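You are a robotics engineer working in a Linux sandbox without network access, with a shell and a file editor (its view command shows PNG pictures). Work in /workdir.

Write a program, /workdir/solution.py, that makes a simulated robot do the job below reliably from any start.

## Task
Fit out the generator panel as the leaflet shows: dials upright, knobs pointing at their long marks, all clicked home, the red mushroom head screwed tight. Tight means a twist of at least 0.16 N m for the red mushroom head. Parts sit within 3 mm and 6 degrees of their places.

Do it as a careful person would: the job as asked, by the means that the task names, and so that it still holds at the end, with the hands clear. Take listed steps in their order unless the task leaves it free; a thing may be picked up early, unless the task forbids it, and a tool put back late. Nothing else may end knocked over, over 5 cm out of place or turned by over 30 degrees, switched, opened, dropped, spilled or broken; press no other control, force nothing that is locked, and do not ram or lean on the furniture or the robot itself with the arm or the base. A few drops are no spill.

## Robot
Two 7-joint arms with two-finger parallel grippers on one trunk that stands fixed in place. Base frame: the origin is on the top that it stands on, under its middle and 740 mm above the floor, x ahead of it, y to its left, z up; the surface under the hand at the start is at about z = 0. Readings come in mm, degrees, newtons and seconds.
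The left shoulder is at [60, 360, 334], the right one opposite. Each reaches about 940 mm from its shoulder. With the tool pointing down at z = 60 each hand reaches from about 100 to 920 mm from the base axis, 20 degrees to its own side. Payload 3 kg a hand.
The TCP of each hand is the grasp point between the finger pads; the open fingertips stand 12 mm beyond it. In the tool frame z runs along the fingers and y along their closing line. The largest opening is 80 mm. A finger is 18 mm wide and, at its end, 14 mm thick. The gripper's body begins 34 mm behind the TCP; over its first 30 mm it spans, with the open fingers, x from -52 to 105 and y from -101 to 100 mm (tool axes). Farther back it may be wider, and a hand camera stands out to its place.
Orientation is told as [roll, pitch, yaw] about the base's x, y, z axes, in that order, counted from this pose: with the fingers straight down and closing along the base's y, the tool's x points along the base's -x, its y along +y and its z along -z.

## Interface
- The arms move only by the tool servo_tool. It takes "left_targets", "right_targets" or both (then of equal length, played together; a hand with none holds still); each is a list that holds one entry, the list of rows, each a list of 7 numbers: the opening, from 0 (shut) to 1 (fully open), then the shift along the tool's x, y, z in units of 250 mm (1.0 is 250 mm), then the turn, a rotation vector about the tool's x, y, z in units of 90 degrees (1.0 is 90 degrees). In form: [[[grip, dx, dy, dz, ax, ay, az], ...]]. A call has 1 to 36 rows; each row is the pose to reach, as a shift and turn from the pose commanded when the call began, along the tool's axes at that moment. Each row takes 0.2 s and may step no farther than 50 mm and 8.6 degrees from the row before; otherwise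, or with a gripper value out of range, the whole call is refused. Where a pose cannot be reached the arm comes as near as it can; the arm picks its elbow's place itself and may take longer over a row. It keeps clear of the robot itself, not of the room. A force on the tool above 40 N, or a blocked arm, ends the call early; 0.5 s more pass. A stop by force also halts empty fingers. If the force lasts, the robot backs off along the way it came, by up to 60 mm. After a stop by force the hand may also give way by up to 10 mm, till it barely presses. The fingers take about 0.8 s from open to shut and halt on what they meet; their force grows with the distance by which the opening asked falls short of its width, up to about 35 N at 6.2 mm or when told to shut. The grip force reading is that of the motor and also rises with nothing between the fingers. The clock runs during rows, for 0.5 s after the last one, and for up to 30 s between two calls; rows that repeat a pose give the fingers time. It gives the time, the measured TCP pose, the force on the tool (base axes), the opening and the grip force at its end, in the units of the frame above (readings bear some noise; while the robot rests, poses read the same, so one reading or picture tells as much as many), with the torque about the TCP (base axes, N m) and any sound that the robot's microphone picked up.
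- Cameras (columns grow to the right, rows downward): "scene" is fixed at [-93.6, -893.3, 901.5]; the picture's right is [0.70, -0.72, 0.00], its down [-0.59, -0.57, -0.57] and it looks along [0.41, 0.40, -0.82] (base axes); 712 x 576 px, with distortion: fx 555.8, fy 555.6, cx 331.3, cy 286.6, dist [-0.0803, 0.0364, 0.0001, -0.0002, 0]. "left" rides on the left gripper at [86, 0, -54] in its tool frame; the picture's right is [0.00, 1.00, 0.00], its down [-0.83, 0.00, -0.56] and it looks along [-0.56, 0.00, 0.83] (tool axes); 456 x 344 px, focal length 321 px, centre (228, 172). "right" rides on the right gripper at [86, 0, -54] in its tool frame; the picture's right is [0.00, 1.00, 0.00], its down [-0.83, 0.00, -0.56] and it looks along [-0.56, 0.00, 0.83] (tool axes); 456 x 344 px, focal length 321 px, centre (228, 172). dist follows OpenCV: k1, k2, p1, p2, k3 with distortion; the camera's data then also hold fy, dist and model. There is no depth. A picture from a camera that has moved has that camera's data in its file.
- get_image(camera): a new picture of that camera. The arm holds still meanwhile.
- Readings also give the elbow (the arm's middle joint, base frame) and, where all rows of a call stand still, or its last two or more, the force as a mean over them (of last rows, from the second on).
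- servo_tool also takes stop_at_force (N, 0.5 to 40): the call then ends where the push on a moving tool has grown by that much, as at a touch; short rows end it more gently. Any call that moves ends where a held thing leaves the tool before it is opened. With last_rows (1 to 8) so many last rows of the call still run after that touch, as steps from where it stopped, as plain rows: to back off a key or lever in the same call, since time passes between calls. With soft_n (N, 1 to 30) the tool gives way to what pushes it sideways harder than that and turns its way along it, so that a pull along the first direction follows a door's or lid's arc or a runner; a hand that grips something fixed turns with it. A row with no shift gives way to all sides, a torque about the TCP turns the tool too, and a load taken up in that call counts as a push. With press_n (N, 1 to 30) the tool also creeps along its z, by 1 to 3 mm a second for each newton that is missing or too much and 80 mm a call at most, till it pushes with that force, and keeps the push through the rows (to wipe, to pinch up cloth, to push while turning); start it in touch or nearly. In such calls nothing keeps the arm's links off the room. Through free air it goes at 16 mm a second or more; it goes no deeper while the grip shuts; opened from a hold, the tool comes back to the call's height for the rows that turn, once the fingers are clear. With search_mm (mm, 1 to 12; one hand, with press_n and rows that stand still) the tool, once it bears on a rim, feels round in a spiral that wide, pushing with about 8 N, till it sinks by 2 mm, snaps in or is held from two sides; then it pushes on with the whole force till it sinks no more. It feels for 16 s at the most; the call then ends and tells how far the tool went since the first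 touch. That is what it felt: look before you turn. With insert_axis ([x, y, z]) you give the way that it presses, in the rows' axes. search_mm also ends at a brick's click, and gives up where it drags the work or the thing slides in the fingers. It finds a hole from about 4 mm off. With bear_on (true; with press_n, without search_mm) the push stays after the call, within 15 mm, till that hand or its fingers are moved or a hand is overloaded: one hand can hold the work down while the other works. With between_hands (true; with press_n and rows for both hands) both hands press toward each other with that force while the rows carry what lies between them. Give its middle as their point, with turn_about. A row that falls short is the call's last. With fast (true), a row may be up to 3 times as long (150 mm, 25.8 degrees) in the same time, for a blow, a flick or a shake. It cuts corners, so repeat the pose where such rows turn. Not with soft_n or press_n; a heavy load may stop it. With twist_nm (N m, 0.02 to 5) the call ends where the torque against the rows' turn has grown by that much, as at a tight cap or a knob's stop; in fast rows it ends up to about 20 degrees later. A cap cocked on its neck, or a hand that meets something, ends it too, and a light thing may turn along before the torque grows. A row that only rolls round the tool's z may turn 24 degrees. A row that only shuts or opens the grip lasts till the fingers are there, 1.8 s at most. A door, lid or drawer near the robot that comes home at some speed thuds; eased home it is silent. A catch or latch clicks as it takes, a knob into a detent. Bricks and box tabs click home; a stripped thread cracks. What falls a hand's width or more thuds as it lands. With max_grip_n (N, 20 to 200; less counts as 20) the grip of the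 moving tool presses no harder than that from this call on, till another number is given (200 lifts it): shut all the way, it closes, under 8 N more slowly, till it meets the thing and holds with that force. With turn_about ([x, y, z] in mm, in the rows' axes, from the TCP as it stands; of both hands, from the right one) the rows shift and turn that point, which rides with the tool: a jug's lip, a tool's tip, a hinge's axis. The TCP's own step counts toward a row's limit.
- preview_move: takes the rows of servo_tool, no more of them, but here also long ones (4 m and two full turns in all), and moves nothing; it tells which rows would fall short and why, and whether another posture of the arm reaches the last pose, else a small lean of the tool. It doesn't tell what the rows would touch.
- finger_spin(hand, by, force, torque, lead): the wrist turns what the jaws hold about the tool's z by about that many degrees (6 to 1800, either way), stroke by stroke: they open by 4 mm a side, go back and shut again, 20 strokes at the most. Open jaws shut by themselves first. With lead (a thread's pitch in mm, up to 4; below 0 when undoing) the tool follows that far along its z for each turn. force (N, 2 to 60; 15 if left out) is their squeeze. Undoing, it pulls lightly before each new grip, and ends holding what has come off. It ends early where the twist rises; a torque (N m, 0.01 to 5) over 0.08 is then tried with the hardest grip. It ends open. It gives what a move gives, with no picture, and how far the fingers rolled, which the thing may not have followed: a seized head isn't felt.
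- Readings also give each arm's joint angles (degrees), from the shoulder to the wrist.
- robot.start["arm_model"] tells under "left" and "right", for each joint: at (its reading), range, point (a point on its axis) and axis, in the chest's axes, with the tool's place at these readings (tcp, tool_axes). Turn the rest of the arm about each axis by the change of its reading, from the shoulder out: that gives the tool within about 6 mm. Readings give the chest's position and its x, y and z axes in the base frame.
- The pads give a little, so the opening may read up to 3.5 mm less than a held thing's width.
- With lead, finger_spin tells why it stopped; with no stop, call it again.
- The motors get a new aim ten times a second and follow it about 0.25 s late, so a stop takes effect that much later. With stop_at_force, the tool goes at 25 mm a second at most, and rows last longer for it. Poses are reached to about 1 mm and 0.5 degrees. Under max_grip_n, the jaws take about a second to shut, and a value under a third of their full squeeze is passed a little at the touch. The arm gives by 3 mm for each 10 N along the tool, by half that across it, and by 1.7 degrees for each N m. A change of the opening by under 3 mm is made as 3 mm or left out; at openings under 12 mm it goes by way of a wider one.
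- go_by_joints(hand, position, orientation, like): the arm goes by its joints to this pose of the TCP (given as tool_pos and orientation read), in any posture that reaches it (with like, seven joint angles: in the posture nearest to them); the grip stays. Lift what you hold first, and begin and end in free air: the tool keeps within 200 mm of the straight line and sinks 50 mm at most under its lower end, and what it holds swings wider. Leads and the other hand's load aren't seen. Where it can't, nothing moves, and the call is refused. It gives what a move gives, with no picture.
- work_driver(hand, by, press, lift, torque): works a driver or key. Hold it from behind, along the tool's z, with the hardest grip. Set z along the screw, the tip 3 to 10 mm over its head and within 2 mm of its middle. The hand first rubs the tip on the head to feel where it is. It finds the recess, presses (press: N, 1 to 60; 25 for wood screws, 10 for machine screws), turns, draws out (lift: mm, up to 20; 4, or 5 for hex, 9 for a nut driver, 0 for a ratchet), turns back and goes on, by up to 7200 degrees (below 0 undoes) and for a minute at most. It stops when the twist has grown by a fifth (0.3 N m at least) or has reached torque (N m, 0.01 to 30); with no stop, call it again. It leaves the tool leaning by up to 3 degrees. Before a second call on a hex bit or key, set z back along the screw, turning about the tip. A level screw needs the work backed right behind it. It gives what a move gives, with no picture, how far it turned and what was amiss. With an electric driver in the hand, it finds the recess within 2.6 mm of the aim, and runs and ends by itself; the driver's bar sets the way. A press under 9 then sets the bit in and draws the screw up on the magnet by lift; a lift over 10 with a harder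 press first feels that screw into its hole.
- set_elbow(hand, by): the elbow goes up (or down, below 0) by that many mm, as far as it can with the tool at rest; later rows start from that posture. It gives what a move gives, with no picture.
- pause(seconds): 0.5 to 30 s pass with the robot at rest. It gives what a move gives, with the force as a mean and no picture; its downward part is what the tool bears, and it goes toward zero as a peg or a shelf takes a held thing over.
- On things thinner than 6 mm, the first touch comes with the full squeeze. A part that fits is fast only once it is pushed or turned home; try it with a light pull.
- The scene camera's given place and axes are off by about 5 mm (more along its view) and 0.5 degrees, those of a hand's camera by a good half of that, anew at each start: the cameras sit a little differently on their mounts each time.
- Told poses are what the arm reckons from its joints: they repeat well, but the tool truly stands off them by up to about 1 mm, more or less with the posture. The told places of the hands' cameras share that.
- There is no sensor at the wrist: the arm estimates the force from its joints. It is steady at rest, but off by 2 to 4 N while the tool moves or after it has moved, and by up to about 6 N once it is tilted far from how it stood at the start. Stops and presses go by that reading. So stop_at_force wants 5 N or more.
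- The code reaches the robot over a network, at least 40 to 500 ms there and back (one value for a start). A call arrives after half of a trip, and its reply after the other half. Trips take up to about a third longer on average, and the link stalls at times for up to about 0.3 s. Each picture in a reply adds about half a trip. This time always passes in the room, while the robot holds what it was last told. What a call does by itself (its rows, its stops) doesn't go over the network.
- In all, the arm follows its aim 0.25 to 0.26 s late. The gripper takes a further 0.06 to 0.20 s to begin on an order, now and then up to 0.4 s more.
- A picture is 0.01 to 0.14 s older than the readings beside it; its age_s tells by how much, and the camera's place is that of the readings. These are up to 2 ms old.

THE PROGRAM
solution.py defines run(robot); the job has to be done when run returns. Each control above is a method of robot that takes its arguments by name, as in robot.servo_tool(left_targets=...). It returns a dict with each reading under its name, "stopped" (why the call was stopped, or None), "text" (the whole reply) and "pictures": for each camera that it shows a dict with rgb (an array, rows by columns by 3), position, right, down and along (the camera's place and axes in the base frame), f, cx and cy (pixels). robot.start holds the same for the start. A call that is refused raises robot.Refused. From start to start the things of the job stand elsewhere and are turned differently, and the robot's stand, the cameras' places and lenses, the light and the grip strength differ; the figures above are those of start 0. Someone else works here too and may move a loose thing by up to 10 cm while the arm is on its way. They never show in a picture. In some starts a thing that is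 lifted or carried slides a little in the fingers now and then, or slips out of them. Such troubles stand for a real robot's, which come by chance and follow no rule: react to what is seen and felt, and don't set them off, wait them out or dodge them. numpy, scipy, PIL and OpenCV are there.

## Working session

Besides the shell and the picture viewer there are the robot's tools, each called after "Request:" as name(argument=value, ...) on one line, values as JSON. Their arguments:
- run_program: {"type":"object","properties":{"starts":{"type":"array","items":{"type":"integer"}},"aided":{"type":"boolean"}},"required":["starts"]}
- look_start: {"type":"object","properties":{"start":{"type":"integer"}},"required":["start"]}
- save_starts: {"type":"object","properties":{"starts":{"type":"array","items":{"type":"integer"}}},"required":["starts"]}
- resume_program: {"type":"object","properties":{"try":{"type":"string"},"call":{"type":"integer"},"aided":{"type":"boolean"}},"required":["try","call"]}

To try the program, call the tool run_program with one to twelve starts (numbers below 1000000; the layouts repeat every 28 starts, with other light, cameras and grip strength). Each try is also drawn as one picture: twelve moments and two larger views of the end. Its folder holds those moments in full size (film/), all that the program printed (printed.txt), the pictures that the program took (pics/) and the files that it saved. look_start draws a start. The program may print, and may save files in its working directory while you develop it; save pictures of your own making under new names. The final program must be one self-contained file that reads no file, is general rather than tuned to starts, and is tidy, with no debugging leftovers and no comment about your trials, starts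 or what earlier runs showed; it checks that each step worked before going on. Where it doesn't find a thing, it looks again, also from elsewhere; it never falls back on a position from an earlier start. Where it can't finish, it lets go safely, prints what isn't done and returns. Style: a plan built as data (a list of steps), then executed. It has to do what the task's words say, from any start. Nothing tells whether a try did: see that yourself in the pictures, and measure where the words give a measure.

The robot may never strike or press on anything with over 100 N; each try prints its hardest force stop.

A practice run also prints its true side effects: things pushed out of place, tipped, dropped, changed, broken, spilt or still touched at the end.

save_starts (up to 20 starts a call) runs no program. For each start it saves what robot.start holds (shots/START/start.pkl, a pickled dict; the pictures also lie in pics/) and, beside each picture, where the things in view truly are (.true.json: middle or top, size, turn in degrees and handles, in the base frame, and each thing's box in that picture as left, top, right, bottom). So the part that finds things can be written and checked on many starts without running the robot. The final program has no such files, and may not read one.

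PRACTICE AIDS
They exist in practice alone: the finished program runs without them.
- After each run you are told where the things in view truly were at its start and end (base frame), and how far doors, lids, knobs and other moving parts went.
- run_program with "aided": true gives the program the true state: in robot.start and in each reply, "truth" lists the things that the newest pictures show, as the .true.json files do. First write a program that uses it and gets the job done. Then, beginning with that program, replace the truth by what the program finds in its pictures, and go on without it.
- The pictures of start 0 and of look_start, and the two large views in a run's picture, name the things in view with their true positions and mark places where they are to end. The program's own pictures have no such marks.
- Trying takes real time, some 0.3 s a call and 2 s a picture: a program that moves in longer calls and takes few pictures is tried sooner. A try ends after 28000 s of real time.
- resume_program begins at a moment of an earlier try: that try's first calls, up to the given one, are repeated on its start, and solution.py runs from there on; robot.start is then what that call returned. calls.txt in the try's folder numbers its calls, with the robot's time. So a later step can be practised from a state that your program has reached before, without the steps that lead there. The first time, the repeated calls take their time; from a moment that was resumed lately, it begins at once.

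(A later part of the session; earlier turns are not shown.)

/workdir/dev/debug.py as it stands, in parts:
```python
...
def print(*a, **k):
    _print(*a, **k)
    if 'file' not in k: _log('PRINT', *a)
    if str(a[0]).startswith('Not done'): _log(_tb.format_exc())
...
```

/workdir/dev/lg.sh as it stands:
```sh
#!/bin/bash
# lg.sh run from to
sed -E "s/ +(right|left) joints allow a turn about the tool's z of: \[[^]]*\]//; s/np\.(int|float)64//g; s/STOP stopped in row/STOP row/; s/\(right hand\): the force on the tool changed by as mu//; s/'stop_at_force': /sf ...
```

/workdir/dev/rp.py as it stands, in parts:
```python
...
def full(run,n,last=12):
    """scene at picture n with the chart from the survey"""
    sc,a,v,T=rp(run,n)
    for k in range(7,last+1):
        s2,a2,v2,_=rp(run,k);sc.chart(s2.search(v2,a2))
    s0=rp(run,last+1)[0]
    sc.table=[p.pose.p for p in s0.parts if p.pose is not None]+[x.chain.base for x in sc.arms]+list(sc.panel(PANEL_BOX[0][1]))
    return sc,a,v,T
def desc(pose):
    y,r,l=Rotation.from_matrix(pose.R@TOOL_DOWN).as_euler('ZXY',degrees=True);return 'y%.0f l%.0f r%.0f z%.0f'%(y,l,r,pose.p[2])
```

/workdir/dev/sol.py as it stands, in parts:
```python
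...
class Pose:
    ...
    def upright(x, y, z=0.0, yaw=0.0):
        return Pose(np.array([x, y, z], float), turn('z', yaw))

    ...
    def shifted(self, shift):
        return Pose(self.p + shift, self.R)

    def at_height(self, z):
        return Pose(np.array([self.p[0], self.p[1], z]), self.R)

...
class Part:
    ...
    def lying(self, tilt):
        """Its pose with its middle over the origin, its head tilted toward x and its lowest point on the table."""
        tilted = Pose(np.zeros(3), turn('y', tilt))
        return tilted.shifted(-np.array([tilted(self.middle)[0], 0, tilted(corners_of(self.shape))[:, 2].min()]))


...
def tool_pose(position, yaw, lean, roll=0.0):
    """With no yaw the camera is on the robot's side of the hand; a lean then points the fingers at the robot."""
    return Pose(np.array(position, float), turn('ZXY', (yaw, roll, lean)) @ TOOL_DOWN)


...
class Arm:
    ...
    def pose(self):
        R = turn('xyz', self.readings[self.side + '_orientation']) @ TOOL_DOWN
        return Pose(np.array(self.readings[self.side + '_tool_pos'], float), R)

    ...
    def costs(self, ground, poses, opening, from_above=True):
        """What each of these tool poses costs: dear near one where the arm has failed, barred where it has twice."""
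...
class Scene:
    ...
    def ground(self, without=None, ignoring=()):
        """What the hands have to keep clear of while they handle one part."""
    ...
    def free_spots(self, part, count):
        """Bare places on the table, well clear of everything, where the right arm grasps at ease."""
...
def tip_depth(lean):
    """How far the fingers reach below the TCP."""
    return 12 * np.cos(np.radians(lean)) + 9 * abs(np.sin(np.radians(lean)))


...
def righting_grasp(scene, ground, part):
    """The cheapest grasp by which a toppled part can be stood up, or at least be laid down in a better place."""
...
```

Request:
run_program(starts=[3,5,8,9,10,14], aided=true)

```text
start 3: the program ran to its end; ended at 770 s after 351 calls; force stops 1, the hardest at 40 N; side effects: none; picture: runs/027_start3/film.png
truly, at the start (base frame, mm): yellow stop collar middle [433.0, -156.0, 5.0], turned -101.0 degrees; black panel meter middle [118.0, -129.0, 21.0], turned -82.0 degrees; grey panel meter middle [516.0, -98.0, 21.0], turned -104.0 degrees; white panel meter middle [397.0, -66.0, 21.0], turned -92.0 degrees; white pilot lamp middle [459.0, -503.0, 19.0], turned -104.0 degrees; yellow pilot lamp middle [264.0, -546.0, 19.0], turned -85.0 degrees; green pilot lamp middle [187.0, -631.0, 19.0], turned -97.0 degrees; blue pilot lamp middle [463.0, -563.0, 19.0], turned -105.0 degrees; red pilot lamp middle [262.0, -599.0, 19.0], turned -118.0 degrees; square green pushbutton middle [370.0, -576.0, 19.0], turned -81.0 degrees; square red pushbutton middle [413.0, -636.0, 19.0], turned -79.0 degrees; square black pushbutton middle [173.0, -508.0, 19.0], turned -109.0 degrees; black pointer knob middle [185.0, -216.0, 10.0], turned -78.0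 degrees; blue pointer knob middle [317.0, -71.0, 10.0], turned -70.0 degrees; red mushroom head middle [354.0, -135.0, 13.0], turned -101.0 degrees; teal caddy middle [333.0, 125.0, 14.0], turned -90.0 degrees
truly, at the end (base frame, mm): yellow stop collar middle [390.0, -463.0, 55.0], turned 20.0 degrees; black panel meter middle [118.0, -129.0, 21.0], turned -82.0 degrees; grey panel meter middle [390.0, -316.0, 41.0], turned -90.0 degrees; white panel meter middle [397.0, -66.0, 21.0], turned -92.0 degrees; white pilot lamp middle [459.0, -503.0, 19.0], turned -104.0 degrees; yellow pilot lamp middle [264.0, -546.0, 19.0], turned -85.0 degrees; green pilot lamp middle [187.0, -631.0, 19.0], turned -97.0 degrees; blue pilot lamp middle [463.0, -563.0, 19.0], turned -105.0 degrees; red pilot lamp middle [325.0, -466.0, 45.0], turned 58.0 degrees; square green pushbutton middle [268.0, -234.0, 45.0], turned 0.0 degrees; square red pushbutton middle [413.0, -636.0, 19.0], turned -79.0 degrees; square black pushbutton middle [173.0, -508.0, 19.0], turned -109.0 degrees; black pointer knob middle [268.0, -408.0, 60.0], turned -90.0 degrees; blue pointer knob middle [317.0, -71.0, 10.0], turned -70.0 degrees; red mushroom head middle [390.0, -462.0, 78.0], turned -119.0 degrees
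grey meter: the grey meter slipped out of the fingers
grey meter: the grey meter does not show in its place
grey meter: the grey meter does not show in its place
grey meter: the grey meter does not show in its place
grey meter: the grey meter does not show in its place
grey meter: things have shifted round the grey meter
red mushroom head: things have shifted round the red mushroom head
red mushroom head: the red mushroom head slipped out of the fingers
red lamp: the red lamp slipped out of the fingers
green button: the green button slipped out of the fingers
black knob: the black knob slipped out of the fingers
black knob: the black knob slipped out of the fingers

start 5: the program ran to its end; ended at 1327 s after 665 calls; force stops 0; side effects: none; picture: runs/027_start5/film.png
truly, at the start (base frame, mm): yellow stop collar middle [487.0, -153.0, 5.0], turned -104.0 degrees; black panel meter middle [133.0, -83.0, 21.0], turned -65.0 degrees; grey panel meter middle [493.0, -67.0, 21.0], turned -103.0 degrees; white panel meter middle [385.0, -52.0, 21.0], turned -105.0 degrees; white pilot lamp middle [362.0, -657.0, 19.0], turned -88.0 degrees; yellow pilot lamp middle [201.0, -490.0, 19.0], turned -69.0 degrees; green pilot lamp middle [287.0, -549.0, 19.0], turned -100.0 degrees; blue pilot lamp middle [468.0, -594.0, 19.0], turned -91.0 degrees; red pilot lamp middle [417.0, -538.0, 19.0], turned -91.0 degrees; square green pushbutton middle [348.0, -554.0, 19.0], turned -87.0 degrees; square red pushbutton middle [470.0, -545.0, 19.0], turned -123.0 degrees; square black pushbutton middle [141.0, -529.0, 19.0], turned -94.0 degrees; black pointer knob middle [168.0, -232.0, 10.0], turned -58.0 degrees; blue pointer knob middle [294.0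, -79.0, 10.0], turned -99.0 degrees; red mushroom head middle [370.0, -139.0, 13.0], turned -96.0 degrees; teal caddy middle [333.0, 125.0, 14.0], turned -90.0 degrees
truly, at the end (base frame, mm): yellow stop collar middle [391.0, -462.0, 55.0], turned 57.0 degrees; black panel meter middle [360.0, -126.0, 21.0], turned -67.0 degrees; grey panel meter middle [390.0, -316.0, 41.0], turned -90.0 degrees; white panel meter middle [385.0, -52.0, 21.0], turned -105.0 degrees; white pilot lamp middle [362.0, -657.0, 19.0], turned -88.0 degrees; yellow pilot lamp middle [201.0, -490.0, 19.0], turned -69.0 degrees; green pilot lamp middle [287.0, -549.0, 19.0], turned -100.0 degrees; blue pilot lamp middle [468.0, -594.0, 19.0], turned -91.0 degrees; red pilot lamp middle [325.0, -466.0, 45.0], turned -56.0 degrees; square green pushbutton middle [348.0, -554.0, 19.0], turned -87.0 degrees; square red pushbutton middle [470.0, -545.0, 19.0], turned -123.0 degrees; square black pushbutton middle [138.0, 35.0, 13.0], turned -102.0 degrees; black pointer knob middle [306.0, -363.0, 60.0], turned -92.0 degrees; blue pointer knob middle [294.0, -79.0, 10.0], turned -99.0 degrees; red mushroom head middle [390.0, -462.0, 78.0], turned 39.0 degrees
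grey meter: the grey meter slipped out of the fingers
yellow collar: the yellow collar slipped out of the fingers
red mushroom head: the red mushroom head slipped out of the fingers
red lamp: the red lamp slipped out of the fingers
black button: the black button slipped out of the fingers
black button: the black button slipped out of the fingers
black button: the black button slipped out of the fingers
X black button too many attempts have failed
black knob: the black knob slipped out of the fingers
black knob: the black knob does not show in its place
black knob: the black knob does not show in its place
black knob: the black knob does not show in its place
black knob: the black knob does not show in its place
black knob: the fingers missed the black knob
black knob: the black knob does not show in its place
black knob: the black knob does not show in its place
black knob: the fingers missed the black knob
black knob: the fingers missed the black knob
black knob: the black knob does not show in its place
X black knob too many attempts have failed

start 8: the program ran to its end; ended at 693 s after 303 calls; force stops 0; side effects: none; picture: runs/027_start8/film.png
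truly, at the start (base frame, mm): yellow stop collar middle [447.0, -242.0, 5.0], turned -85.0 degrees; grey panel meter middle [420.0, -150.0, 21.0], turned -81.0 degrees; white panel meter middle [329.0, -160.0, 21.0], turned -112.0 degrees; white pilot lamp middle [408.0, -751.0, 19.0], turned -87.0 degrees; yellow pilot lamp middle [292.0, -663.0, 19.0], turned -85.0 degrees; green pilot lamp middle [357.0, -748.0, 19.0], turned -107.0 degrees; blue pilot lamp middle [423.0, -677.0, 19.0], turned -101.0 degrees; red pilot lamp middle [236.0, -713.0, 19.0], turned -100.0 degrees; square green pushbutton middle [376.0, -674.0, 19.0], turned -86.0 degrees; square red pushbutton middle [483.0, -689.0, 19.0], turned -68.0 degrees; square black pushbutton middle [169.0, -621.0, 19.0], turned -106.0 degrees; red mushroom head middle [358.0, -246.0, 13.0], turned -112.0 degrees; leaflet middle [604.0, -415.0, 133.0], turned -85.0 degrees
truly, at the end (base frame, mm): yellow stop collar middle [391.0, -562.0, 55.0], turned 50.0 degrees; grey panel meter middle [390.0, -416.0, 41.0], turned -90.0 degrees; white panel meter middle [329.0, -160.0, 21.0], turned -112.0 degrees; white pilot lamp middle [325.0, -334.0, 45.0], turned -27.0 degrees; yellow pilot lamp middle [292.0, -663.0, 19.0], turned -85.0 degrees; green pilot lamp middle [357.0, -748.0, 19.0], turned -107.0 degrees; blue pilot lamp middle [423.0, -677.0, 19.0], turned -101.0 degrees; red pilot lamp middle [236.0, -713.0, 19.0], turned -100.0 degrees; square green pushbutton middle [376.0, -674.0, 19.0], turned -86.0 degrees; square red pushbutton middle [483.0, -689.0, 19.0], turned -68.0 degrees; square black pushbutton middle [268.0, -450.0, 45.0], turned 0.0 degrees; black pointer knob middle [268.0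, -508.0, 60.0], turned -90.0 degrees; blue pointer knob middle [260.0, -182.0, 10.0], turned -72.0 degrees; red mushroom head middle [390.0, -562.0, 78.0], turned -4.0 degrees
grey meter: the grey meter slipped out of the fingers
red mushroom head: the red mushroom head slipped out of the fingers
white lamp: the white lamp slipped out of the fingers
white lamp: the black meter slipped out of the fingers
white lamp: the white lamp does not show in its place
black button: the black button slipped out of the fingers
black knob: the black knob slipped out of the fingers

start 9: the program ran to its end; ended at 699 s after 306 calls; force stops 0; side effects: none; picture: runs/027_start9/film.png
truly, at the start (base frame, mm): yellow stop collar middle [480.0, -139.0, 5.0], turned -72.0 degrees; black panel meter middle [120.0, -93.0, 21.0], turned -110.0 degrees; grey panel meter middle [416.0, -45.0, 21.0], turned -83.0 degrees; white panel meter middle [236.0, -60.0, 21.0], turned -77.0 degrees; white pilot lamp middle [372.0, -616.0, 19.0], turned -103.0 degrees; yellow pilot lamp middle [266.0, -579.0, 19.0], turned -89.0 degrees; green pilot lamp middle [189.0, -641.0, 19.0], turned -117.0 degrees; blue pilot lamp middle [419.0, -542.0, 19.0], turned -90.0 degrees; red pilot lamp middle [165.0, -502.0, 19.0], turned -86.0 degrees; square green pushbutton middle [354.0, -549.0, 19.0], turned -79.0 degrees; square red pushbutton middle [423.0, -646.0, 19.0], turned -77.0 degrees; square black pushbutton middle [212.0, -578.0, 19.0], turned -92.0 degrees; black pointer knob middle [194.0, -246.0, 10.0], turned -102.0 degrees; blue pointer knob middle [205.0, -135.0, 10.0], turned -119.0 degrees; red mushroom head middle [354.0, -136.0, 13.0], turned -92.0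 degrees; leaflet middle [592.0, -445.0, 133.0], turned -95.0 degrees
truly, at the end (base frame, mm): yellow stop collar middle [391.0, -462.0, 55.0], turned -87.0 degrees; black panel meter middle [346.0, -92.0, 21.0], turned -157.0 degrees; grey panel meter middle [391.0, -316.0, 58.0], turned -90.0 degrees; white panel meter middle [236.0, -60.0, 21.0], turned -77.0 degrees; white pilot lamp middle [372.0, -616.0, 19.0], turned -103.0 degrees; yellow pilot lamp middle [266.0, -579.0, 19.0], turned -89.0 degrees; green pilot lamp middle [325.0, -350.0, 45.0], turned -58.0 degrees; blue pilot lamp middle [419.0, -542.0, 19.0], turned -90.0 degrees; red pilot lamp middle [130.0, -509.0, 13.0], turned -6.0 degrees; square green pushbutton middle [354.0, -549.0, 19.0], turned -79.0 degrees; square red pushbutton middle [423.0, -646.0, 19.0], turned -77.0 degrees; square black pushbutton middle [268.0, -350.0, 45.0], turned 90.0 degrees; black pointer knob middle [144.0, -478.0, 10.0], turned -25.0 degrees; blue pointer knob middle [205.0, -135.0, 10.0], turned -119.0 degrees; red mushroom head middle [390.0, -462.0, 78.0], turned -53.0 degrees
grey meter: the grey meter slipped out of the fingers
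X grey meter the grey meter is not in sight
red mushroom head: the red mushroom head slipped out of the fingers
green lamp: the green lamp slipped out of the fingers
black button: the black button slipped out of the fingers
black knob: the black knob slipped out of the fingers
black knob: the black knob does not show in its place
black knob: go_by_joints was refused: it found no way there; nothing moved
black knob: go_by_joints was refused: it found no way there; nothing moved
black knob: go_by_joints was refused: it found no way there; nothing moved
black knob: go_by_joints was refused: it found no way there; nothing moved
black knob: go_by_joints was refused: it found no way there; nothing moved
black knob: go_by_joints was refused: it found no way there; nothing moved
black knob: go_by_joints was refused: it found no way there; nothing moved
black knob: go_by_joints was refused: it found no way there; nothing moved
black knob: go_by_joints was refused: it found no way there; nothing moved
black knob: go_by_joints was refused: it found no way there; nothing moved
X black knob too many attempts have failed

start 10: the program ran to its end; ended at 513 s after 238 calls; force stops 1, the hardest at 40 N; side effects: none; picture: runs/027_start10/film.png
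truly, at the start (base frame, mm): yellow stop collar middle [444.0, -257.0, 5.0], turned -83.0 degrees; black panel meter middle [221.0, -145.0, 21.0], turned -104.0 degrees; grey panel meter middle [435.0, -169.0, 21.0], turned -76.0 degrees; white panel meter middle [313.0, -147.0, 21.0], turned -86.0 degrees; white pilot lamp middle [358.0, -728.0, 19.0], turned -97.0 degrees; yellow pilot lamp middle [259.0, -634.0, 19.0], turned -97.0 degrees; green pilot lamp middle [232.0, -747.0, 19.0], turned -102.0 degrees; blue pilot lamp middle [473.0, -667.0, 19.0], turned -82.0 degrees; red pilot lamp middle [267.0, -697.0, 19.0], turned -82.0 degrees; square green pushbutton middle [344.0, -674.0, 19.0], turned -85.0 degrees; square red pushbutton middle [414.0, -740.0, 19.0], turned -59.0 degrees; square black pushbutton middle [197.0, -650.0, 19.0], turned -81.0 degrees; black pointer knob middle [292.0, -218.0, 10.0], turned -96.0 degrees; blue pointer knob middle [207.0, -231.0, 10.0], turned -95.0 degrees; red mushroom head middle [351.0, -215.0, 13.0], turned -99.0 degrees; leaflet middle [602.0, -462.0, 133.0], turned -90.0 degrees
truly, at the end (base frame, mm): yellow stop collar middle [390.0, -561.0, 55.0], turned -143.0 degrees; black panel meter middle [221.0, -145.0, 21.0], turned -104.0 degrees; grey panel meter middle [390.0, -416.0, 41.0], turned -90.0 degrees; white panel meter middle [313.0, -147.0, 21.0], turned -86.0 degrees; white pilot lamp middle [325.0, -334.0, 45.0], turned -28.0 degrees; yellow pilot lamp middle [259.0, -634.0, 19.0], turned -97.0 degrees; green pilot lamp middle [232.0, -747.0, 19.0], turned -102.0 degrees; blue pilot lamp middle [473.0, -667.0, 19.0], turned -82.0 degrees; red pilot lamp middle [267.0, -697.0, 19.0], turned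 -82.0 degrees; square green pushbutton middle [344.0, -674.0, 19.0], turned -85.0 degrees; square red pushbutton middle [414.0, -740.0, 19.0], turned -59.0 degrees; square black pushbutton middle [268.0, -450.0, 45.0], turned 0.0 degrees; black pointer knob middle [268.0, -508.0, 60.0], turned -92.0 degrees; blue pointer knob middle [207.0, -231.0, 10.0], turned -95.0 degrees; red mushroom head middle [390.0, -562.0, 78.0], turned 105.0 degrees
grey meter: the grey meter slipped out of the fingers
red mushroom head: the red mushroom head slipped out of the fingers
white lamp: the white lamp slipped out of the fingers
black button: the black button slipped out of the fingers
black knob: the black knob slipped out of the fingers

start 14: the program ran to its end; ended at 1117 s after 510 calls; force stops 2, the hardest at 47 N; side effects: gp lamp green is still touched; picture: runs/027_start14/film.png
truly, at the start (base frame, mm): yellow stop collar middle [465.0, -136.0, 5.0], turned -96.0 degrees; black panel meter middle [251.0, -64.0, 21.0], turned -128.0 degrees; grey panel meter middle [416.0, -56.0, 21.0], turned -108.0 degrees; white panel meter middle [345.0, -33.0, 21.0], turned -92.0 degrees; white pilot lamp middle [346.0, -640.0, 19.0], turned -79.0 degrees; yellow pilot lamp middle [239.0, -562.0, 19.0], turned -92.0 degrees; green pilot lamp middle [114.0, -577.0, 19.0], turned -86.0 degrees; blue pilot lamp middle [412.0, -544.0, 19.0], turned -109.0 degrees; red pilot lamp middle [408.0, -636.0, 19.0], turned -84.0 degrees; square green pushbutton middle [464.0, -454.0, 19.0], turned -73.0 degrees; square red pushbutton middle [504.0, -556.0, 19.0], turned -116.0 degrees; square black pushbutton middle [179.0, -550.0, 19.0], turned -100.0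 degrees; black pointer knob middle [191.0, -238.0, 10.0], turned -84.0 degrees; red mushroom head middle [372.0, -131.0, 13.0], turned -86.0 degrees; leaflet middle [615.0, -275.0, 133.0], turned -93.0 degrees; teal caddy middle [333.0, 125.0, 14.0], turned -90.0 degrees
truly, at the end (base frame, mm): yellow stop collar middle [390.0, -462.0, 55.0], turned 69.0 degrees; black panel meter middle [141.0, 11.0, 21.0], turned -125.0 degrees; grey panel meter middle [394.0, -316.0, 63.0], turned -90.0 degrees; white panel meter middle [345.0, -33.0, 21.0], turned -92.0 degrees; white pilot lamp middle [346.0, -640.0, 19.0], turned -79.0 degrees; yellow pilot lamp middle [239.0, -562.0, 19.0], turned -92.0 degrees; green pilot lamp middle [152.0, -306.0, 20.0], turned -94.0 degrees; blue pilot lamp middle [412.0, -544.0, 19.0], turned -109.0 degrees; red pilot lamp middle [408.0, -636.0, 19.0], turned -84.0 degrees; square green pushbutton middle [464.0, -454.0, 19.0], turned -73.0 degrees; square red pushbutton middle [504.0, -556.0, 19.0], turned -116.0 degrees; square black pushbutton middle [268.0, -350.0, 45.0], turned 0.0 degrees; black pointer knob middle [326.0, -465.0, 58.0], turned -37.0 degrees; blue pointer knob middle [188.0, -132.0, 10.0], turned -94.0 degrees; red mushroom head middle [390.0, -462.0, 78.0], turned -32.0 degrees
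grey meter: the grey meter slipped out of the fingers
grey meter: the grey meter does not show in its place
grey meter: the fingers missed the grey meter
grey meter: the fingers missed the grey meter
grey meter: the fingers missed the grey meter
grey meter: the grey meter does not show in its place
grey meter: the grey meter does not show in its place
grey meter: the fingers missed the grey meter
grey meter: the grey meter does not show in its place
grey meter: the grey meter does not show in its place
grey meter: the grey meter does not show in its place
grey meter: the grey meter does not show in its place
grey meter: the grey meter does not show in its place
grey meter: the fingers missed the grey meter
X grey meter too many attempts have failed
red mushroom head: the red mushroom head slipped out of the fingers
green lamp: the green lamp slipped out of the fingers
X green lamp the green lamp is not in sight
black button: the black button slipped out of the fingers
black button: the black button does not show in its place
black button: the fingers missed the black button
black button: the black button does not show in its place
black button: the right hand stopped 20 mm short: stopped in row 9 (right hand): the force on the tool changed by as much as was asked; the commanded pose now lies on the row's line, as far along as the tool got
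black knob: the black knob slipped out of the fingers
X black knob no hand can get at the black knob
```

```bash
cd /workdir/dev; ./lg.sh 027_start9 255 300 200 | grep -v "review\|PIC" | head -60
```

```text
[256  717s]    l servo [119.5 -94.2  47.4] y-20.8 l24.9 r0.2 w55.9 F [-0.3  1.   3.4] {sf(8)}  
[257  719s]    l servo [119.6 -94.2  47.5] y-20.8 l24.9 r0.2 w47.1 F [-0.4  1.1  3.4]   
[258  722s]    l servo [119.3 -93.2 160. ] y-20.8 l24.8 r0.2 w47.1 F [ 0.4  0.1 -0.9]   
[259  728s]    l go_by [345.9 -92.  159.4] y-67.3 l25.2 r-0.2 w47.1 F [-0.9 -0.3  0.4]   
[260  730s]    l servo [345.8 -92.4 103.4] y-67.6 l24.7 r0.1 w47.1 F [0.  1.3 1.4]   
[262  734s]    l servo [346.1 -92.2  59.5] y-67.5 l25.2 r0.1 w47.1 F [-0.4  1.3  2. ] {sf(10)}  
[263  738s]    l servo [346.  -92.4  47.5] y-67.5 l24.8 r0.1 w47.1 F [-0.3  1.2  2.7] {sf(6)} STOP row 11 (left hand): the force on the tool changed by as muc 
[264  739s]    l servo [346.  -92.3  47.4] y-67.5 l24.8 r0.1 w56.2 F [-0.2  1.5  2.2]   
[265  742s]    l servo [346.6 -92.1 160.6] y-67.5 l24.8 r0.1 w56.2 F [ 0.4  0.5 -1.7]   
[265  745s] plan_grasp black knob cost 32.1 left [ 133.1 -107.7   17.9] y165.3 l-30.0 r0.0 RELAY tilt 180
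[266  752s]    l go_by [ 132.2 -108.3  159.8] y165.2 l-30.0 r0.0 w56.2 F [0.7 1.2 1.1]   
[267  754s]    l servo [ 133.9 -107.2   73.7] y165.2 l-30.0 r0.0 w38.4 F [0.1 1.4 2. ]   
[269  757s] PRINT black knob: the black knob does not show in its place
[269  757s] LOCATE black knob
[270  760s]    l servo [ 133.7 -106.9  159.4] y165.2 l-29.9 r0.0 w38.4 F [-0.1  1.2  0.5]   
[271  764s]    l go_by [380.5 560.  560.4] y29.9 l0.1 r0.1 w38.4 F [0.6 0.3 0.1]   
[272  768s]    r go_by [170.3 -38.2 226.5] y59.4 l44.0 r0.1 w80.2 F [-0.3  0.6  2.2]   
[274  774s]    r go_by [147.3  38.9 236.7] y64.4 l34.2 r-0.2 w80.2 F [-0.1 -0.9  1. ]   
[276  778s]    r go_by [226.7 -19.  339.8] y63.9 l9.9 r0.1 w80.2 F [-0.6  0.8  0.7]   
[277  779s]    r go_by [ 147.5 -181.3  237. ] y64.0 l34.0 r-0.1 w80.2 F [-0.5  1.  -0.2]   
[279  783s]    r go_by [128.7 -58.7 209.2] y24.2 l54.1 r-0.1 w80.2 F [ 0.2 -3.3  0.2]   
[280  791s] plan_grasp black knob cost 17.1 right [-196.5    2.    18.4] y151.4 l45.0 r0.0 RELAY tilt 96
[281  797s]    r go_by [144.3   9.7 340.4] y77.2 l10.2 r0.2 w80.2 F [-0.8  0.1  0. ]   
[282  798s]    r go_by_joints REFUSED go_by_joints was refused: it found no way there; nothing moved
[282  798s] PRINT black knob: go_by_joints was refused: it found no way there; nothing moved
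[282  806s] plan_grasp black knob cost 20.5 right [-195.4    1.4   19.3] y-28.6 l-30.0 r0.0 RELAY tilt 96
[283  810s]    r go_by [143.9   9.7 339.5] y77.2 l10.1 r0.2 w80.2 F [-0.7 -0.4  0.5]   
[284  811s]    r go_by_joints REFUSED go_by_joints was refused: it found no way there; nothing moved
[284  811s] PRINT black knob: go_by_joints was refused: it found no way there; nothing moved
[284  816s] plan_grasp black knob cost 26.3 left [-196.8    2.2   18. ] y151.4 l50.0 r0.0 RELAY tilt 96
[285  821s]    r go_by [143.9   9.7 339.5] y77.2 l10.1 r0.2 w80.2 F [-0.6 -0.5  0.4]   
[286  823s]    r go_by [ 417.4 -230.7  340. ] y20.2 l9.9 r0.0 w80.2 F [-1.6 -0.2  0.5]   
[287  825s]    r go_by [ 304.  -271.8  760.2] y20.0 l-0.1 r0.0 w80.2 F [-1.  1.  0.]   
[288  827s]    l go_by [382.5 560.8 340.1] y32.0 l9.9 r0.3 w38.4 F [0.2 0.  0.8]   
[289  827s]    l go_by_joints REFUSED go_by_joints was refused: it found no way there; nothing moved
[289  827s] PRINT black knob: go_by_joints was refused: it found no way there; nothing moved
[289  833s] plan_grasp black knob cost 38.1 right [-195.4    2.2   19. ] y139.4 l35.0 r0.0 RELAY tilt 96
[290  839s]    l go_by [380.3 559.8 560.6] y30.2 l0.0 r-0.2 w38.4 F [-0.4  0.4 -0.9]   
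[291  842s]    r go_by [ 417.1 -231.1  340.5] y20.0 l9.9 r0.1 w80.2 F [0.1 0.6 0.9]   
[292  842s]    r go_by_joints REFUSED go_by_joints was refused: it found no way there; nothing moved
[292  842s] PRINT black knob: go_by_joints was refused: it found no way there; nothing moved
[292  849s] plan_grasp black knob cost 39.4 right [-192.8   -0.    20.1] y-118.6 l0.0 r0.0 RELAY tilt 96
[293  855s]    r go_by [ 417.  -231.3  340.1] y20.0 l9.9 r0.1 w80.2 F [0.2 0.5 0.7]   
[294  856s]    r go_by_joints REFUSED go_by_joints was refused: it found no way there; nothing moved
[294  856s] PRINT black knob: go_by_joints was refused: it found no way there; nothing moved
[294  863s] plan_grasp black knob cost 39.4 right [-192.8   -0.    20.1] y61.4 l0.0 r0.0 RELAY tilt 96
[295  868s]    r go_by [ 417.  -231.3  340.1] y20.0 l9.9 r0.1 w80.2 F [0.1 0.4 0.7]   
[296  868s]    r go_by_joints REFUSED go_by_joints was refused: it found no way there; nothing moved
[296  868s] PRINT black knob: go_by_joints was refused: it found no way there; nothing moved
[296  874s] plan_grasp black knob cost 39.9 right [-192.8   -0.    20.1] y151.4 l0.0 r0.0 RELAY tilt 96
[297  879s]    r go_by [ 417.  -231.3  340.1] y20.0 l9.9 r0.1 w80.2 F [0.1 0.6 0.8]   
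[298  879s]    r go_by_joints REFUSED go_by_joints was refused: it found no way there; nothing moved
[298  879s] PRINT black knob: go_by_joints was refused: it found no way there; nothing moved
[298  886s] plan_grasp black knob cost 41.2 right [-197.2    1.3   18. ] y163.4 l50.0 r0.0 RELAY tilt 96
[299  890s]    r go_by [ 417.  -231.3  340.1] y20.0 l9.9 r0.1 w80.2 F [0.1 0.6 1. ]   
[300  891s]    r go_by_joints REFUSED go_by_joints was refused: it found no way there; nothing moved
[300  891s] PRINT black knob: go_by_joints was refused: it found no way there; nothing moved
[300  897s] plan_grasp black knob cost 41.5 left [-194.    -2.2   19.6] y-118.6 l25.0 r0.0 RELAY tilt 96
```

```bash
cd /workdir/dev; ./lg.sh 027_start5 0 999 190 | grep -E "TODO|FAKE|plan_grasp|PRINT|LOCATE|review.*err" | sed -n '18,200p' | cut -c1-170 | head -90
```

```text
[ 92  214s] plan_grasp red mushroom head cost 0.8 right [ 369.5 -139.1   21. ] y105.0 l0.0 r0.0 direct tilt 0
[ 96  221s] review red mushroom head err [-0.4 -0.8  0. ] yaw 0.0 tilt 0.0/0 foot 0.0/0.0 (0.9s)
[103  238s] FAKE SLIP red mushroom head
[104  239s] PRINT red mushroom head: the red mushroom head slipped out of the fingers
[104  239s] LOCATE red mushroom head
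[107  244s] review yellow lamp; green lamp; red lamp; green button; red mushroom head err [-0.8  0.3  0. ] yaw 0.0 tilt 0.0/0 foot 50.0/50.0 (0.5s)
[107  246s] plan_grasp red mushroom head cost 2.0 right [ 372.2 -409.7   71. ] y142.5 l0.0 r0.0 direct tilt 0
[111  254s] review red mushroom head err [ 0.  -0.8  0. ] yaw -0.0 tilt 0.0/0 foot 50.0/50.0 (0.0s)
[128  420s] plan_grasp red lamp cost 2.1 right [ 416.1 -537.5   40.4] y-60.0 l15.0 r0.0 direct tilt 0
[132  425s] review white lamp; blue lamp; red lamp err [-0.4  0.7  0. ] yaw -0.0 tilt 0.0/0 foot 0.0/0.0; green button (0.6s)
[138  438s] FAKE SLIP red lamp
[139  439s] PRINT red lamp: the red lamp slipped out of the fingers
[139  439s] LOCATE red lamp
[142  445s] review yellow lamp; green lamp; green button; black button; red lamp err [-0.5  0.9  2. ] yaw 0.0 tilt 0.0/0 foot 29.0/27.0 (0.5s)
[142  446s] plan_grasp red lamp cost 2.4 right [ 324.5 -465.1   69.4] y-22.5 l15.0 r0.0 direct tilt 0
[146  452s] review green lamp; red lamp err [-1.5  1.3  2. ] yaw -0.0 tilt 0.0/0 foot 29.0/27.0 (0.1s)
[158  481s] plan_grasp black button cost 2.9 right [ 140.2 -528.3   41.5] y-94.9 l40.0 r0.0 direct tilt 0
[162  486s] review yellow lamp; black button err [-0.5  0.3  0. ] yaw -1.0 tilt 0.0/0 foot 0.0/0.0 (0.2s)
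[169  501s] FAKE SLIP black button
[170  501s] PRINT black button: the black button slipped out of the fingers
[170  501s] LOCATE black button
[173  506s] review yellow lamp; black knob; black button err [-0.4 -0.1 -0.1] yaw 1.7 tilt 82.0/82 foot 60.3/47.0 (0.6s)
[173  509s] plan_grasp black button cost 44.3 right [ 269.  -435.2   68. ] y-65.3 l35.0 r0.0 RELAY tilt 82
[177  515s] review black button err [ 0.5  0.1 -0.1] yaw -0.2 tilt 82.0/82 foot 60.3/47.0 (0.1s)
[187  541s] LOCATE black button
[190  545s] review black meter; blue knob; black button err [ 0.  -0.2 -0.1] yaw -0.5 tilt 82.0/82 foot 10.3/-3.0 (1.0s)
[190  550s] plan_grasp black button cost 39.4 right [141.3  25.5  18.6] y51.5 l20.0 r0.0 RELAY tilt 82
[194  558s] review black button err [-0.2  0.3 -0.1] yaw -0.0 tilt 82.0/82 foot 10.3/-3.0 (1.2s)
[204  581s] LOCATE black button
[207  585s] review black meter; blue knob; black button err [-0.7  0.4 -0.1] yaw -0.1 tilt 82.0/82 foot 10.3/-3.0 (0.9s)
[207  590s] plan_grasp black button cost 39.4 right [140.3  23.2  18.6] y59.9 l20.0 r0.0 RELAY tilt 82
[211  600s] review black button err [-0.7  0.5 -0.1] yaw -0.2 tilt 82.0/82 foot 10.3/-3.0 (1.2s)
[221  624s] LOCATE black button
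[224  629s] review black meter; blue knob; black button err [-0.   0.4 -0.1] yaw 1.2 tilt 82.0/82 foot 10.3/-3.0 (1.0s)
[224  633s] plan_grasp black button cost 39.4 right [139.   26.2  18.6] y60.2 l20.0 r0.0 RELAY tilt 82
[228  640s] review black button err [-0.3  0.8 -0.1] yaw 0.5 tilt 82.0/82 foot 10.3/-3.0 (1.3s)
[237  661s] LOCATE black button
[240  667s] review black meter; blue knob; black button err [-0.3  1.  -0.1] yaw -0.5 tilt 82.0/82 foot 10.3/-3.0 (1.1s)
[240  671s] plan_grasp black button cost 39.4 right [138.7  25.7  18.6] y59.5 l20.0 r0.0 RELAY tilt 82
[244  680s] review black button err [-0.3  1.5 -0.1] yaw -0.5 tilt 82.0/82 foot 10.3/-3.0 (1.1s)
[253  700s] LOCATE black button
[256  705s] review black meter; blue knob; black button err [-1.   0.5 -0.1] yaw -0.5 tilt 82.0/82 foot 10.3/-3.0 (0.9s)
[256  709s] plan_grasp black button cost 39.4 right [138.   25.3  18.6] y59.5 l20.0 r0.0 RELAY tilt 82
[260  717s] review black button err [-1.   0.6 -0.1] yaw -0.5 tilt 82.0/82 foot 10.3/-3.0 (1.1s)
[269  737s] LOCATE black button
[272  743s] review black meter; blue knob; black button err [-0.4  0.9 -0.1] yaw -0.4 tilt 82.0/82 foot 10.3/-3.0 (0.9s)
[272  746s] plan_grasp black button cost 39.4 right [138.6  25.6  18.6] y59.6 l20.0 r0.0 RELAY tilt 82
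[276  757s] review black button err [-0.3  1.2 -0.1] yaw -0.3 tilt 82.0/82 foot 10.3/-3.0 (1.1s)
[285  781s] LOCATE black button
[288  787s] review black meter; blue knob; black button err [-1.1  0.4 -0.1] yaw 0.6 tilt 82.0/82 foot 10.3/-3.0 (1.2s)
[288  792s] plan_grasp black button cost 39.4 right [138.   24.2  18.6] y58.6 l20.0 r0.0 RELAY tilt 82
[292  800s] review black button err [-1.5  0.6 -0.1] yaw 0.4 tilt 82.0/82 foot 10.3/-3.0 (1.1s)
[302  822s] LOCATE black button
[305  827s] review black meter; blue knob; black button err [-0.7  0.8 -0.1] yaw 0.0 tilt 82.0/82 foot 10.3/-3.0 (1.0s)
[305  830s] plan_grasp black button cost 39.4 right [140.3  24.6  18.6] y58.0 l20.0 r0.0 RELAY tilt 82
[309  838s] review black button err [-1.   1.3 -0.1] yaw -0.1 tilt 82.0/82 foot 10.3/-3.0 (1.3s)
[319  860s] LOCATE black button
[322  864s] review black meter; blue knob; black button err [-0.8  0.4 -0.1] yaw 0.0 tilt 82.0/82 foot 10.3/-3.0 (0.9s)
[322  869s] plan_grasp black button cost 39.4 right [139.2  26.1  18.6] y59.0 l20.0 r0.0 RELAY tilt 82
[326  880s] review black button err [-1.   1.1 -0.1] yaw 0.1 tilt 82.0/82 foot 10.3/-3.0 (1.7s)
[335  900s] LOCATE black button
[338  905s] review black meter; blue knob; black button err [-0.6 -0.2 -0.1] yaw -0.1 tilt 82.0/82 foot 10.3/-3.0 (1.0s)
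[338  908s] plan_grasp black button cost 39.4 right [139.5  24.6  18.6] y59.9 l20.0 r0.0 RELAY tilt 82
[342  916s] review black button err [-1.   0.5 -0.1] yaw -0.6 tilt 82.0/82 foot 10.3/-3.0 (1.1s)
[351  937s] LOCATE black button
[354  941s] review black meter; blue knob; black button err [-1.  -0.  -0.1] yaw -0.3 tilt 82.0/82 foot 10.3/-3.0 (0.9s)
[354  944s] plan_grasp black button cost 39.4 right [139.   25.7  18.6] y59.7 l20.0 r0.0 RELAY tilt 82
[358  952s] review black button err [-1.2  0.4 -0.1] yaw -0.4 tilt 82.0/82 foot 10.3/-3.0 (1.0s)
[361  959s] PRINT black button: the black button slipped out of the fingers
[361  959s] LOCATE black button
[365  965s] review black meter; blue knob; black button err [-0.9  0.3 -0.1] yaw 0.5 tilt 82.0/82 foot 10.3/-3.0 (0.9s)
[365  969s] plan_grasp black button cost 39.4 right [141.1  25.1  18.6] y61.5 l20.0 r0.0 RELAY tilt 82
[369  978s] review black button err [-0.8  0.9 -0.1] yaw 0.5 tilt 82.0/82 foot 10.3/-3.0 (1.2s)
[372  985s] PRINT black button: the black button slipped out of the fingers
[372  985s] PRINT X black button too many attempts have failed
[372  985s] LOCATE black button
[376  992s] review black meter; blue knob; black button err [-0.3  0.5 -0.1] yaw -1.0 tilt 82.0/82 foot 10.3/-3.0 (0.9s)
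[376  996s] plan_grasp black knob cost 11.2 left [ 166.7 -231.8   17.5] y-161.6 l0.0 r0.0 RELAY tilt 0
[389 1024s] review black knob err [-0.   0.4 -0.5] yaw 0.7 tilt 0.0/0 foot 0.0/0.0 (0.3s)
[399 1053s] plan_grasp black knob cost 1.6 right [218.  -42.   20.4] y37.5 l30.0 r0.0 direct tilt 0
[404 1064s] review black meter; black knob err [-0.8  0.4 -0.5] yaw -0.1 tilt 0.0/0 foot 0.0/0.0 (0.6s)
[411 1085s] FAKE SLIP black knob
[412 1086s] PRINT black knob: the black knob slipped out of the fingers
[412 1086s] LOCATE black knob
[417 1095s] review blue knob; black knob err [-157.6  271.8  -50.7] yaw -0.3 tilt 180.0/0 foot 18.8/50.0 (0.4s)
[417 1104s] plan_grasp black meter cost 10.8 right [132.5 -82.8  46.9] y-155.1 l-20.0 r0.0 RELAY tilt 0
[421 1118s] review black meter err [ 0.1  0.1 -0.5] yaw -0.0 tilt 0.0/0 foot 0.0/0.0; black knob (0.5s)
[431 1142s] plan_grasp black knob cost 27.9 left [150.7 -91.2  17.7] y102.7 l-25.0 r0.0 RELAY tilt 180
[436 1157s] PRINT black knob: the black knob does not show in its place
[436 1157s] LOCATE black knob
```

```bash
cd /workdir/dev; ./lg.sh 027_start5 190 208 170 | grep -v "review\|PIC"; ./lg.sh 027_start14 0 999 190 | grep -E "TODO|FAKE|plan_grasp|PRINT|LOCATE|review.*err|passed" | cut -c1-160 | awk '!/LOCATE/' | tail -48 | head -60
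```

```text
[190  550s] plan_grasp black button cost 39.4 right [141.3  25.5  18.6] y51.5 l20.0 r0.0 RELAY tilt 82
[191  555s]    r go_by [141.6  25.  160.3] y51.6 l20.1 r0.1 w79.9 F [2.2 3.  1.1]   
[192  556s]    r servo [140.9  25.7  73.8] y51.7 l20.1 r0.0 w52.9 F [0.6 1.3 0.9]   
[195  562s]    r servo [141.2  26.4  18.4] y51.6 l20.0 r0.0 w52.9 F [-0.1  0.3  2.2] {sf(8)}  
[196  564s]    r servo [141.4  26.2  19. ] y51.7 l20.0 r0.1 w37.1 F [-0.1  0.4  3.7]   
[197  567s]    r servo [140.8  26.  159. ] y51.7 l20.1 r0.0 w37.1 F [ 0.8  0.4 -0.3]   
[198  569s]    r go_by [139.3  23.4 159.7] y60.0 l20.0 r0.1 w37.1 F [0.7 0.8 0. ]   
[199  571s]    r servo [139.6  24.4  74.5] y59.8 l20.0 r0.2 w37.1 F [ 1.2 -0.3  0.7]   
[201  574s]    r servo [138.8  24.6  30.7] y60.3 l20.0 r-0.4 w37.1 F [0.4 0.2 1.4] {sf(10)}  
[202  577s]    r servo [139.4  24.3  19. ] y59.9 l20.1 r0.1 w37.1 F [0.8 0.6 0.5] {sf(6)} STOP row 10  
[203  578s]    r servo [139.4  24.3  18.9] y59.9 l20.1 r0.1 w47.9 F [0.9 0.6 0.7]   
[204  581s]    r servo [138.9  23.7 160.6] y59.9 l20.0 r0.1 w47.9 F [ 0.3 -0.7 -1.6]   
[204  581s] LOCATE black button
[205  581s]    r servo [138.9  23.8 160.5] y59.9 l20.1 r0.1 w79.9 F [ 0.3 -0.6 -1.4]   
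[206  583s]    r go_by [145.7  60.8 237.1] y78.4 l33.8 r0.2 w79.9 F [ 1.5  1.2 -0.3]   
[207  590s] plan_grasp black button cost 39.4 right [140.3  23.2  18.6] y59.9 l20.0 r0.0 RELAY tilt 82
[208  596s]    r go_by [140.3  22.5 160.1] y59.9 l20.0 r-0.2 w79.9 F [1.4 1.4 0.9]   
[251  656s] PRINT X grey meter too many attempts have failed
[263  691s] review yellow collar; red mushroom head; green button; grey meter err [8.  0.7 7.5] yaw 0.6 tilt 0.0/19 foot 50.0/35.0 (0.7s)
[263  692s] plan_grasp yellow collar cost 0.7 right [ 462.6 -135.2   14.5] y-0.0 l0.0 r0.0 direct tilt 0
[267  700s] review yellow collar err [-1.6 -0.1 -0.5] yaw -0.0 tilt 0.0/0 foot 0.0/0.0 (0.5s)
[279  740s] plan_grasp red mushroom head cost 0.8 right [ 369.5 -130.1   21. ] y60.0 l0.0 r0.0 direct tilt 0
[283  752s] review red mushroom head err [-1.7  0.1 -0. ] yaw -0.0 tilt 0.0/0 foot -0.0/0.0 (0.7s)
[292  777s] FAKE SLIP red mushroom head
[293  779s] PRINT red mushroom head: the red mushroom head slipped out of the fingers
[297  788s] review grey meter; white lamp; yellow lamp; blue lamp; green button; red button; red mushroom head err [-0.3  0.4 -1. ] yaw -0.0 tilt 0.0/0 foot 68.
[297  791s] plan_grasp red mushroom head cost 1.0 right [ 389.7 -461.6   89. ] y-97.2 l0.0 r0.0 direct tilt 0
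[301  800s] review red mushroom head err [-0.8  0.2 -1. ] yaw 0.0 tilt 0.0/0 foot 68.0/69.0; white lamp; yellow lamp; blue lamp; red lamp; green button; red but
[304  807s]    r servo [ 390.1 -462.2   91.8] y-97.2 l0.1 r0.0 w38.5 F [1.5 0.3 0.5]  STOP row 3 (right hand): the force on the tool passed its limit  stops so 
[305  809s]    r servo [ 389.8 -462.2   90.5] y-97.2 l0.1 r0.0 w38.4 F [-0.1  0.5  0.6]  STOP row 3 (right hand): the force on the tool passed its limit  stops 
[320  955s] plan_grasp green lamp cost 8.2 right [ 113.3 -578.4   41.5] y-75.0 l35.0 r0.0 direct tilt 0.0
[324  962s] review green lamp err [-0.  -0.6  0. ] yaw 0.0 tilt 0.0/0 foot 0.0/0.0; black button (0.3s)
[331  981s] FAKE SLIP green lamp
[332  982s] PRINT green lamp: the green lamp slipped out of the fingers
[367 1099s] PRINT X green lamp the green lamp is not in sight
[367 1100s] plan_grasp black button cost 2.3 right [ 178.3 -550.3   41.5] y-99.7 l35.0 r0.0 direct tilt 0
[371 1110s] review yellow lamp; black button err [-0.8 -0.7  0. ] yaw -0.3 tilt 0.0/0 foot 0.0/0.0 (0.2s)
[380 1133s] FAKE SLIP black button
[381 1134s] PRINT black button: the black button slipped out of the fingers
[387 1148s] review black knob; blue knob; black button err [-34.  285.3 -42. ] yaw -36.4 tilt 0.0/10 foot 0.0/40.0 (1.2s)
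[387 1157s] plan_grasp black meter cost 11.6 right [249.9 -64.6  44.5] y-29.4 l0.0 r-8.0 RELAY tilt 0
[391 1172s] review black meter err [-0.9 -0.2 -0.5] yaw 0.5 tilt 0.0/0 foot 0.0/0.0; blue knob (0.6s)
[401 1198s] plan_grasp black button cost 1.4 right [232.  -64.7  41.4] y53.6 l30.0 r0.0 direct tilt 0
[407 1210s] PRINT black button: the black button does not show in its place
[415 1233s] review black meter; black knob; blue knob; black button err [-4.1  4.9  8. ] yaw -0.1 tilt 0.0/10 foot 50.0/40.0 (0.7s)
[415 1233s] plan_grasp black button cost 1.9 right [ 261.9 -345.1   91.5] y-0.1 l35.0 r0.0 direct tilt 0
[419 1241s] review black button err [-5.2  0.7  8. ] yaw 1.0 tilt 0.0/10 foot 50.0/40.0; black knob (0.1s)
[422 1247s] PRINT black button: the fingers missed the black button
[428 1261s] review black knob; blue knob; black button err [ -2.9  -5.5 -13. ] yaw -0.6 tilt 0.0/10 foot 29.0/41.0 (0.7s)
[428 1262s] plan_grasp black button cost 1.9 right [ 263.1 -355.5   70.5] y-0.6 l35.0 r0.0 direct tilt 0
[432 1270s] PRINT black button: the black button does not show in its place
[438 1286s] review black knob; blue knob; black button err [ -3.1  -5.2 -13. ] yaw 1.1 tilt 0.0/10 foot 29.0/41.0 (0.7s)
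[438 1286s] plan_grasp black button cost 1.9 right [ 262.9 -355.2   70.5] y1.1 l35.0 r0.0 direct tilt 0
[443 1297s] PRINT black button: the right hand stopped 20 mm short: stopped in row 9 ch as was asked; the commanded pose now lies on the row's line, as far alon
[447 1306s] review yellow lamp; black knob; blue knob; black button err [-1.2  0.5  2. ] yaw -1.3 tilt 0.0/0 foot 29.0/27.0 (0.7s)
[447 1306s] plan_grasp black button cost 1.8 right [ 266.8 -349.5   70.5] y-1.3 l35.0 r0.0 direct tilt 0
[451 1313s] review black button err [-0.5  0.2  2. ] yaw 0.1 tilt 0.0/0 foot 29.0/27.0; black knob (0.1s)
[464 1360s] plan_grasp black knob cost 11.2 left [ 189.7 -237.7   17.5] y-179.9 l0.0 r0.0 RELAY tilt 0
[477 1399s] review black knob err [-1.6  0.6 -0.5] yaw -0.3 tilt 0.0/0 foot 0.0/0.0 (0.6s)
[487 1434s] plan_grasp black knob cost 1.3 right [240.  -54.   20.4] y45.0 l30.0 r0.0 direct tilt 0
[492 1447s] review black knob err [-1.   0.1 -0.5] yaw -0.4 tilt 0.0/0 foot 0.0/0.0; blue knob (0.4s)
[499 1468s] FAKE SLIP black knob
[500 1469s] PRINT black knob: the black knob slipped out of the fingers
[509 1492s] review yellow lamp; black knob err [-174.5  159.1  -48.7] yaw -54.1 tilt 180.0/143 foot 18.8/40.0 (0.4s)
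[509 1492s] PRINT X black knob no hand can get at the black knob
```

```bash
cd /workdir/dev; ./lg.sh 027_start5 204 208 | grep PIC; cat w10.py; cat > x3.py <<'E'
from rp import *
import sys,time
sc,a,v,T=full('027_start5',int(sys.argv[1]))
part=[p for p in sc.parts if p.name=='black button'][0];part.tilt=82
print(part.pose.p,part.pose.yaw,part.pose.tilt)
for s in sc.free_spots(part,6): print(s)
g=sc.ground(part)
for cnt in (2,3,5):
    import sol
    L=sol.landings
    sol.landings=lambda s,p,c,y:L(s,p,cnt,y)
    t=time.time();G=righting_grasp(sc,g,part);print(cnt,G.cost,G.arm.side,desc(part.pose*G.tool),time.time()-t)
    sol.landings=L
rest=part.lying(82)
for yaw,pt,span in [(0,rest([0,0,30.5]),27),(180,rest([0,0,30.5]),27),(90,rest(part.middle),39),(270,rest(part.middle),39)]:
  for arm in sc.arms:
    ok=[]
    for lean in range(-35,61,5):
        tool=tool_pose(pt,yaw,lean);tool=tool.shifted(-6*tool.R[:,2]);tool=tool.at_height(max(tool.p[2],tip_depth(lean)+3))
        if np.isfinite(arm.costs(g,[Pose.upright(*part.spot,part.pose.yaw)*tool],span+14)[0]): ok.append(lean)
    print(yaw,arm.side,ok)
E
python x3.py 30
```

```text
[207  584s]    r PIC p034
from p3 import *
rng=np.random.default_rng(int(sys.argv[1]))
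for s in map(int,sys.argv[2:]):
    sc=scene_of(s)
    for k,p in enumerate(sc.parts):
        if p.kind in(LAMP,BUTTON,MUSHROOM) and rng.random()<.35:
            p0=p.pose;g=sc.ground(p)
            for _ in range(50):
                yaw=rng.uniform(0,360);t=p.kind.rests[0]
                pose=Pose.upright(*(p0.p[:2]+rng.normal(0,8,2)),0,yaw)*Pose.upright(30,0)*p.lying(t)
                if g.gap(pose(corners_of(p.shape))*[1,1,0],1).min()==0: break
            p.pose,p.tilt=pose,t;t0=time.time();G=choose_grasp(sc,p);msg=''
            if not G.arm:
                msg='FAIL'
                for o in sc.loose():
                    if o is not p and np.linalg.norm(o.spot-p.spot)<130 and choose_grasp(sc,p,[o]).arm: msg='after '+o.name;break
            print(s,p.name,p.spot.round()[:2],'panel y',sc.panel.p[1],'yaw %.0f'%yaw,'%.1f'%G.cost,G.arm and (G.arm.side,desc(p.pose*G.tool),G.span),msg,'%.0fs'%(time.time()-t0),flush=True)
            p.tilt=0
        p.pose=sc.home(p);p.mounted=True
[ 323.59 -330.11  118.6 ] 89.82855815060547 0.2520746138155778
[138.  24.   0.]
[218. -40.   0.]
[ 348. -122.    0.]
[ 406. -140.    0.]
[134.  84.   0.]
[ 404. -544.    0.]
2 10.71813289472121 right y90 l60 r0 z136 4.307758569717407
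3 10.71813289472121 right y90 l60 r0 z136 4.404841899871826
5 10.71813289472121 right y90 l60 r0 z136 4.8545379638671875
0 right [30, 35, 40, 45, 50, 55, 60]
0 left [-20, -15, -10, -5, 0, 5, 10, 35, 40, 45, 50, 55, 60]
180 right []
180 left [-35, -30, -25, -20, -15, -10, -5, 0, 5, 10, 15, 20]
90 right [-35, -30, -25, -20, -15]
90 left [-35, -30, -25, -20, -15, -10, -5, 0, 5, 10, 15, 20, 25, 30, 35]
270 right [15, 20, 25, 30, 35, 40, 45, 50, 55, 60]
270 left [-35, -30, -25, -20, -15, -10, -5, 0, 5, 10, 15, 20, 25, 30, 35, 40]
```

```bash
cd /workdir/dev; sed -i "s/^part=.*/part=[p for p in sc.parts if p.name=='black button'][0];part.tilt=82;part.lost=True;sc.review(sc.search(v,a))/" x3.py; python x3.py 34
```

```text
[155.59  12.01  10.3 ] 149.91918917632097 82.0
[220. -40.   0.]
[ 348. -122.    0.]
[ 406. -140.    0.]
[134.  78.   0.]
[ 404. -544.    0.]
[ 350. -606.    0.]
2 39.36566891925197 right y60 l20 r0 z19 3.655482530593872
3 39.36566891925197 right y60 l20 r0 z19 3.8391306400299072
5 39.36566891925197 right y60 l20 r0 z19 4.34397029876709
0 right [-25, 0]
0 left [-25, -20, -15, -10, -5, 0]
180 right [0, 25]
180 left [0, 5, 10, 15, 20, 25]
90 right [-20, -15, -10, -5, 0]
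90 left [0]
270 right [0, 5, 10, 15, 20, 25, 30, 35]
270 left [25, 30, 35]
```

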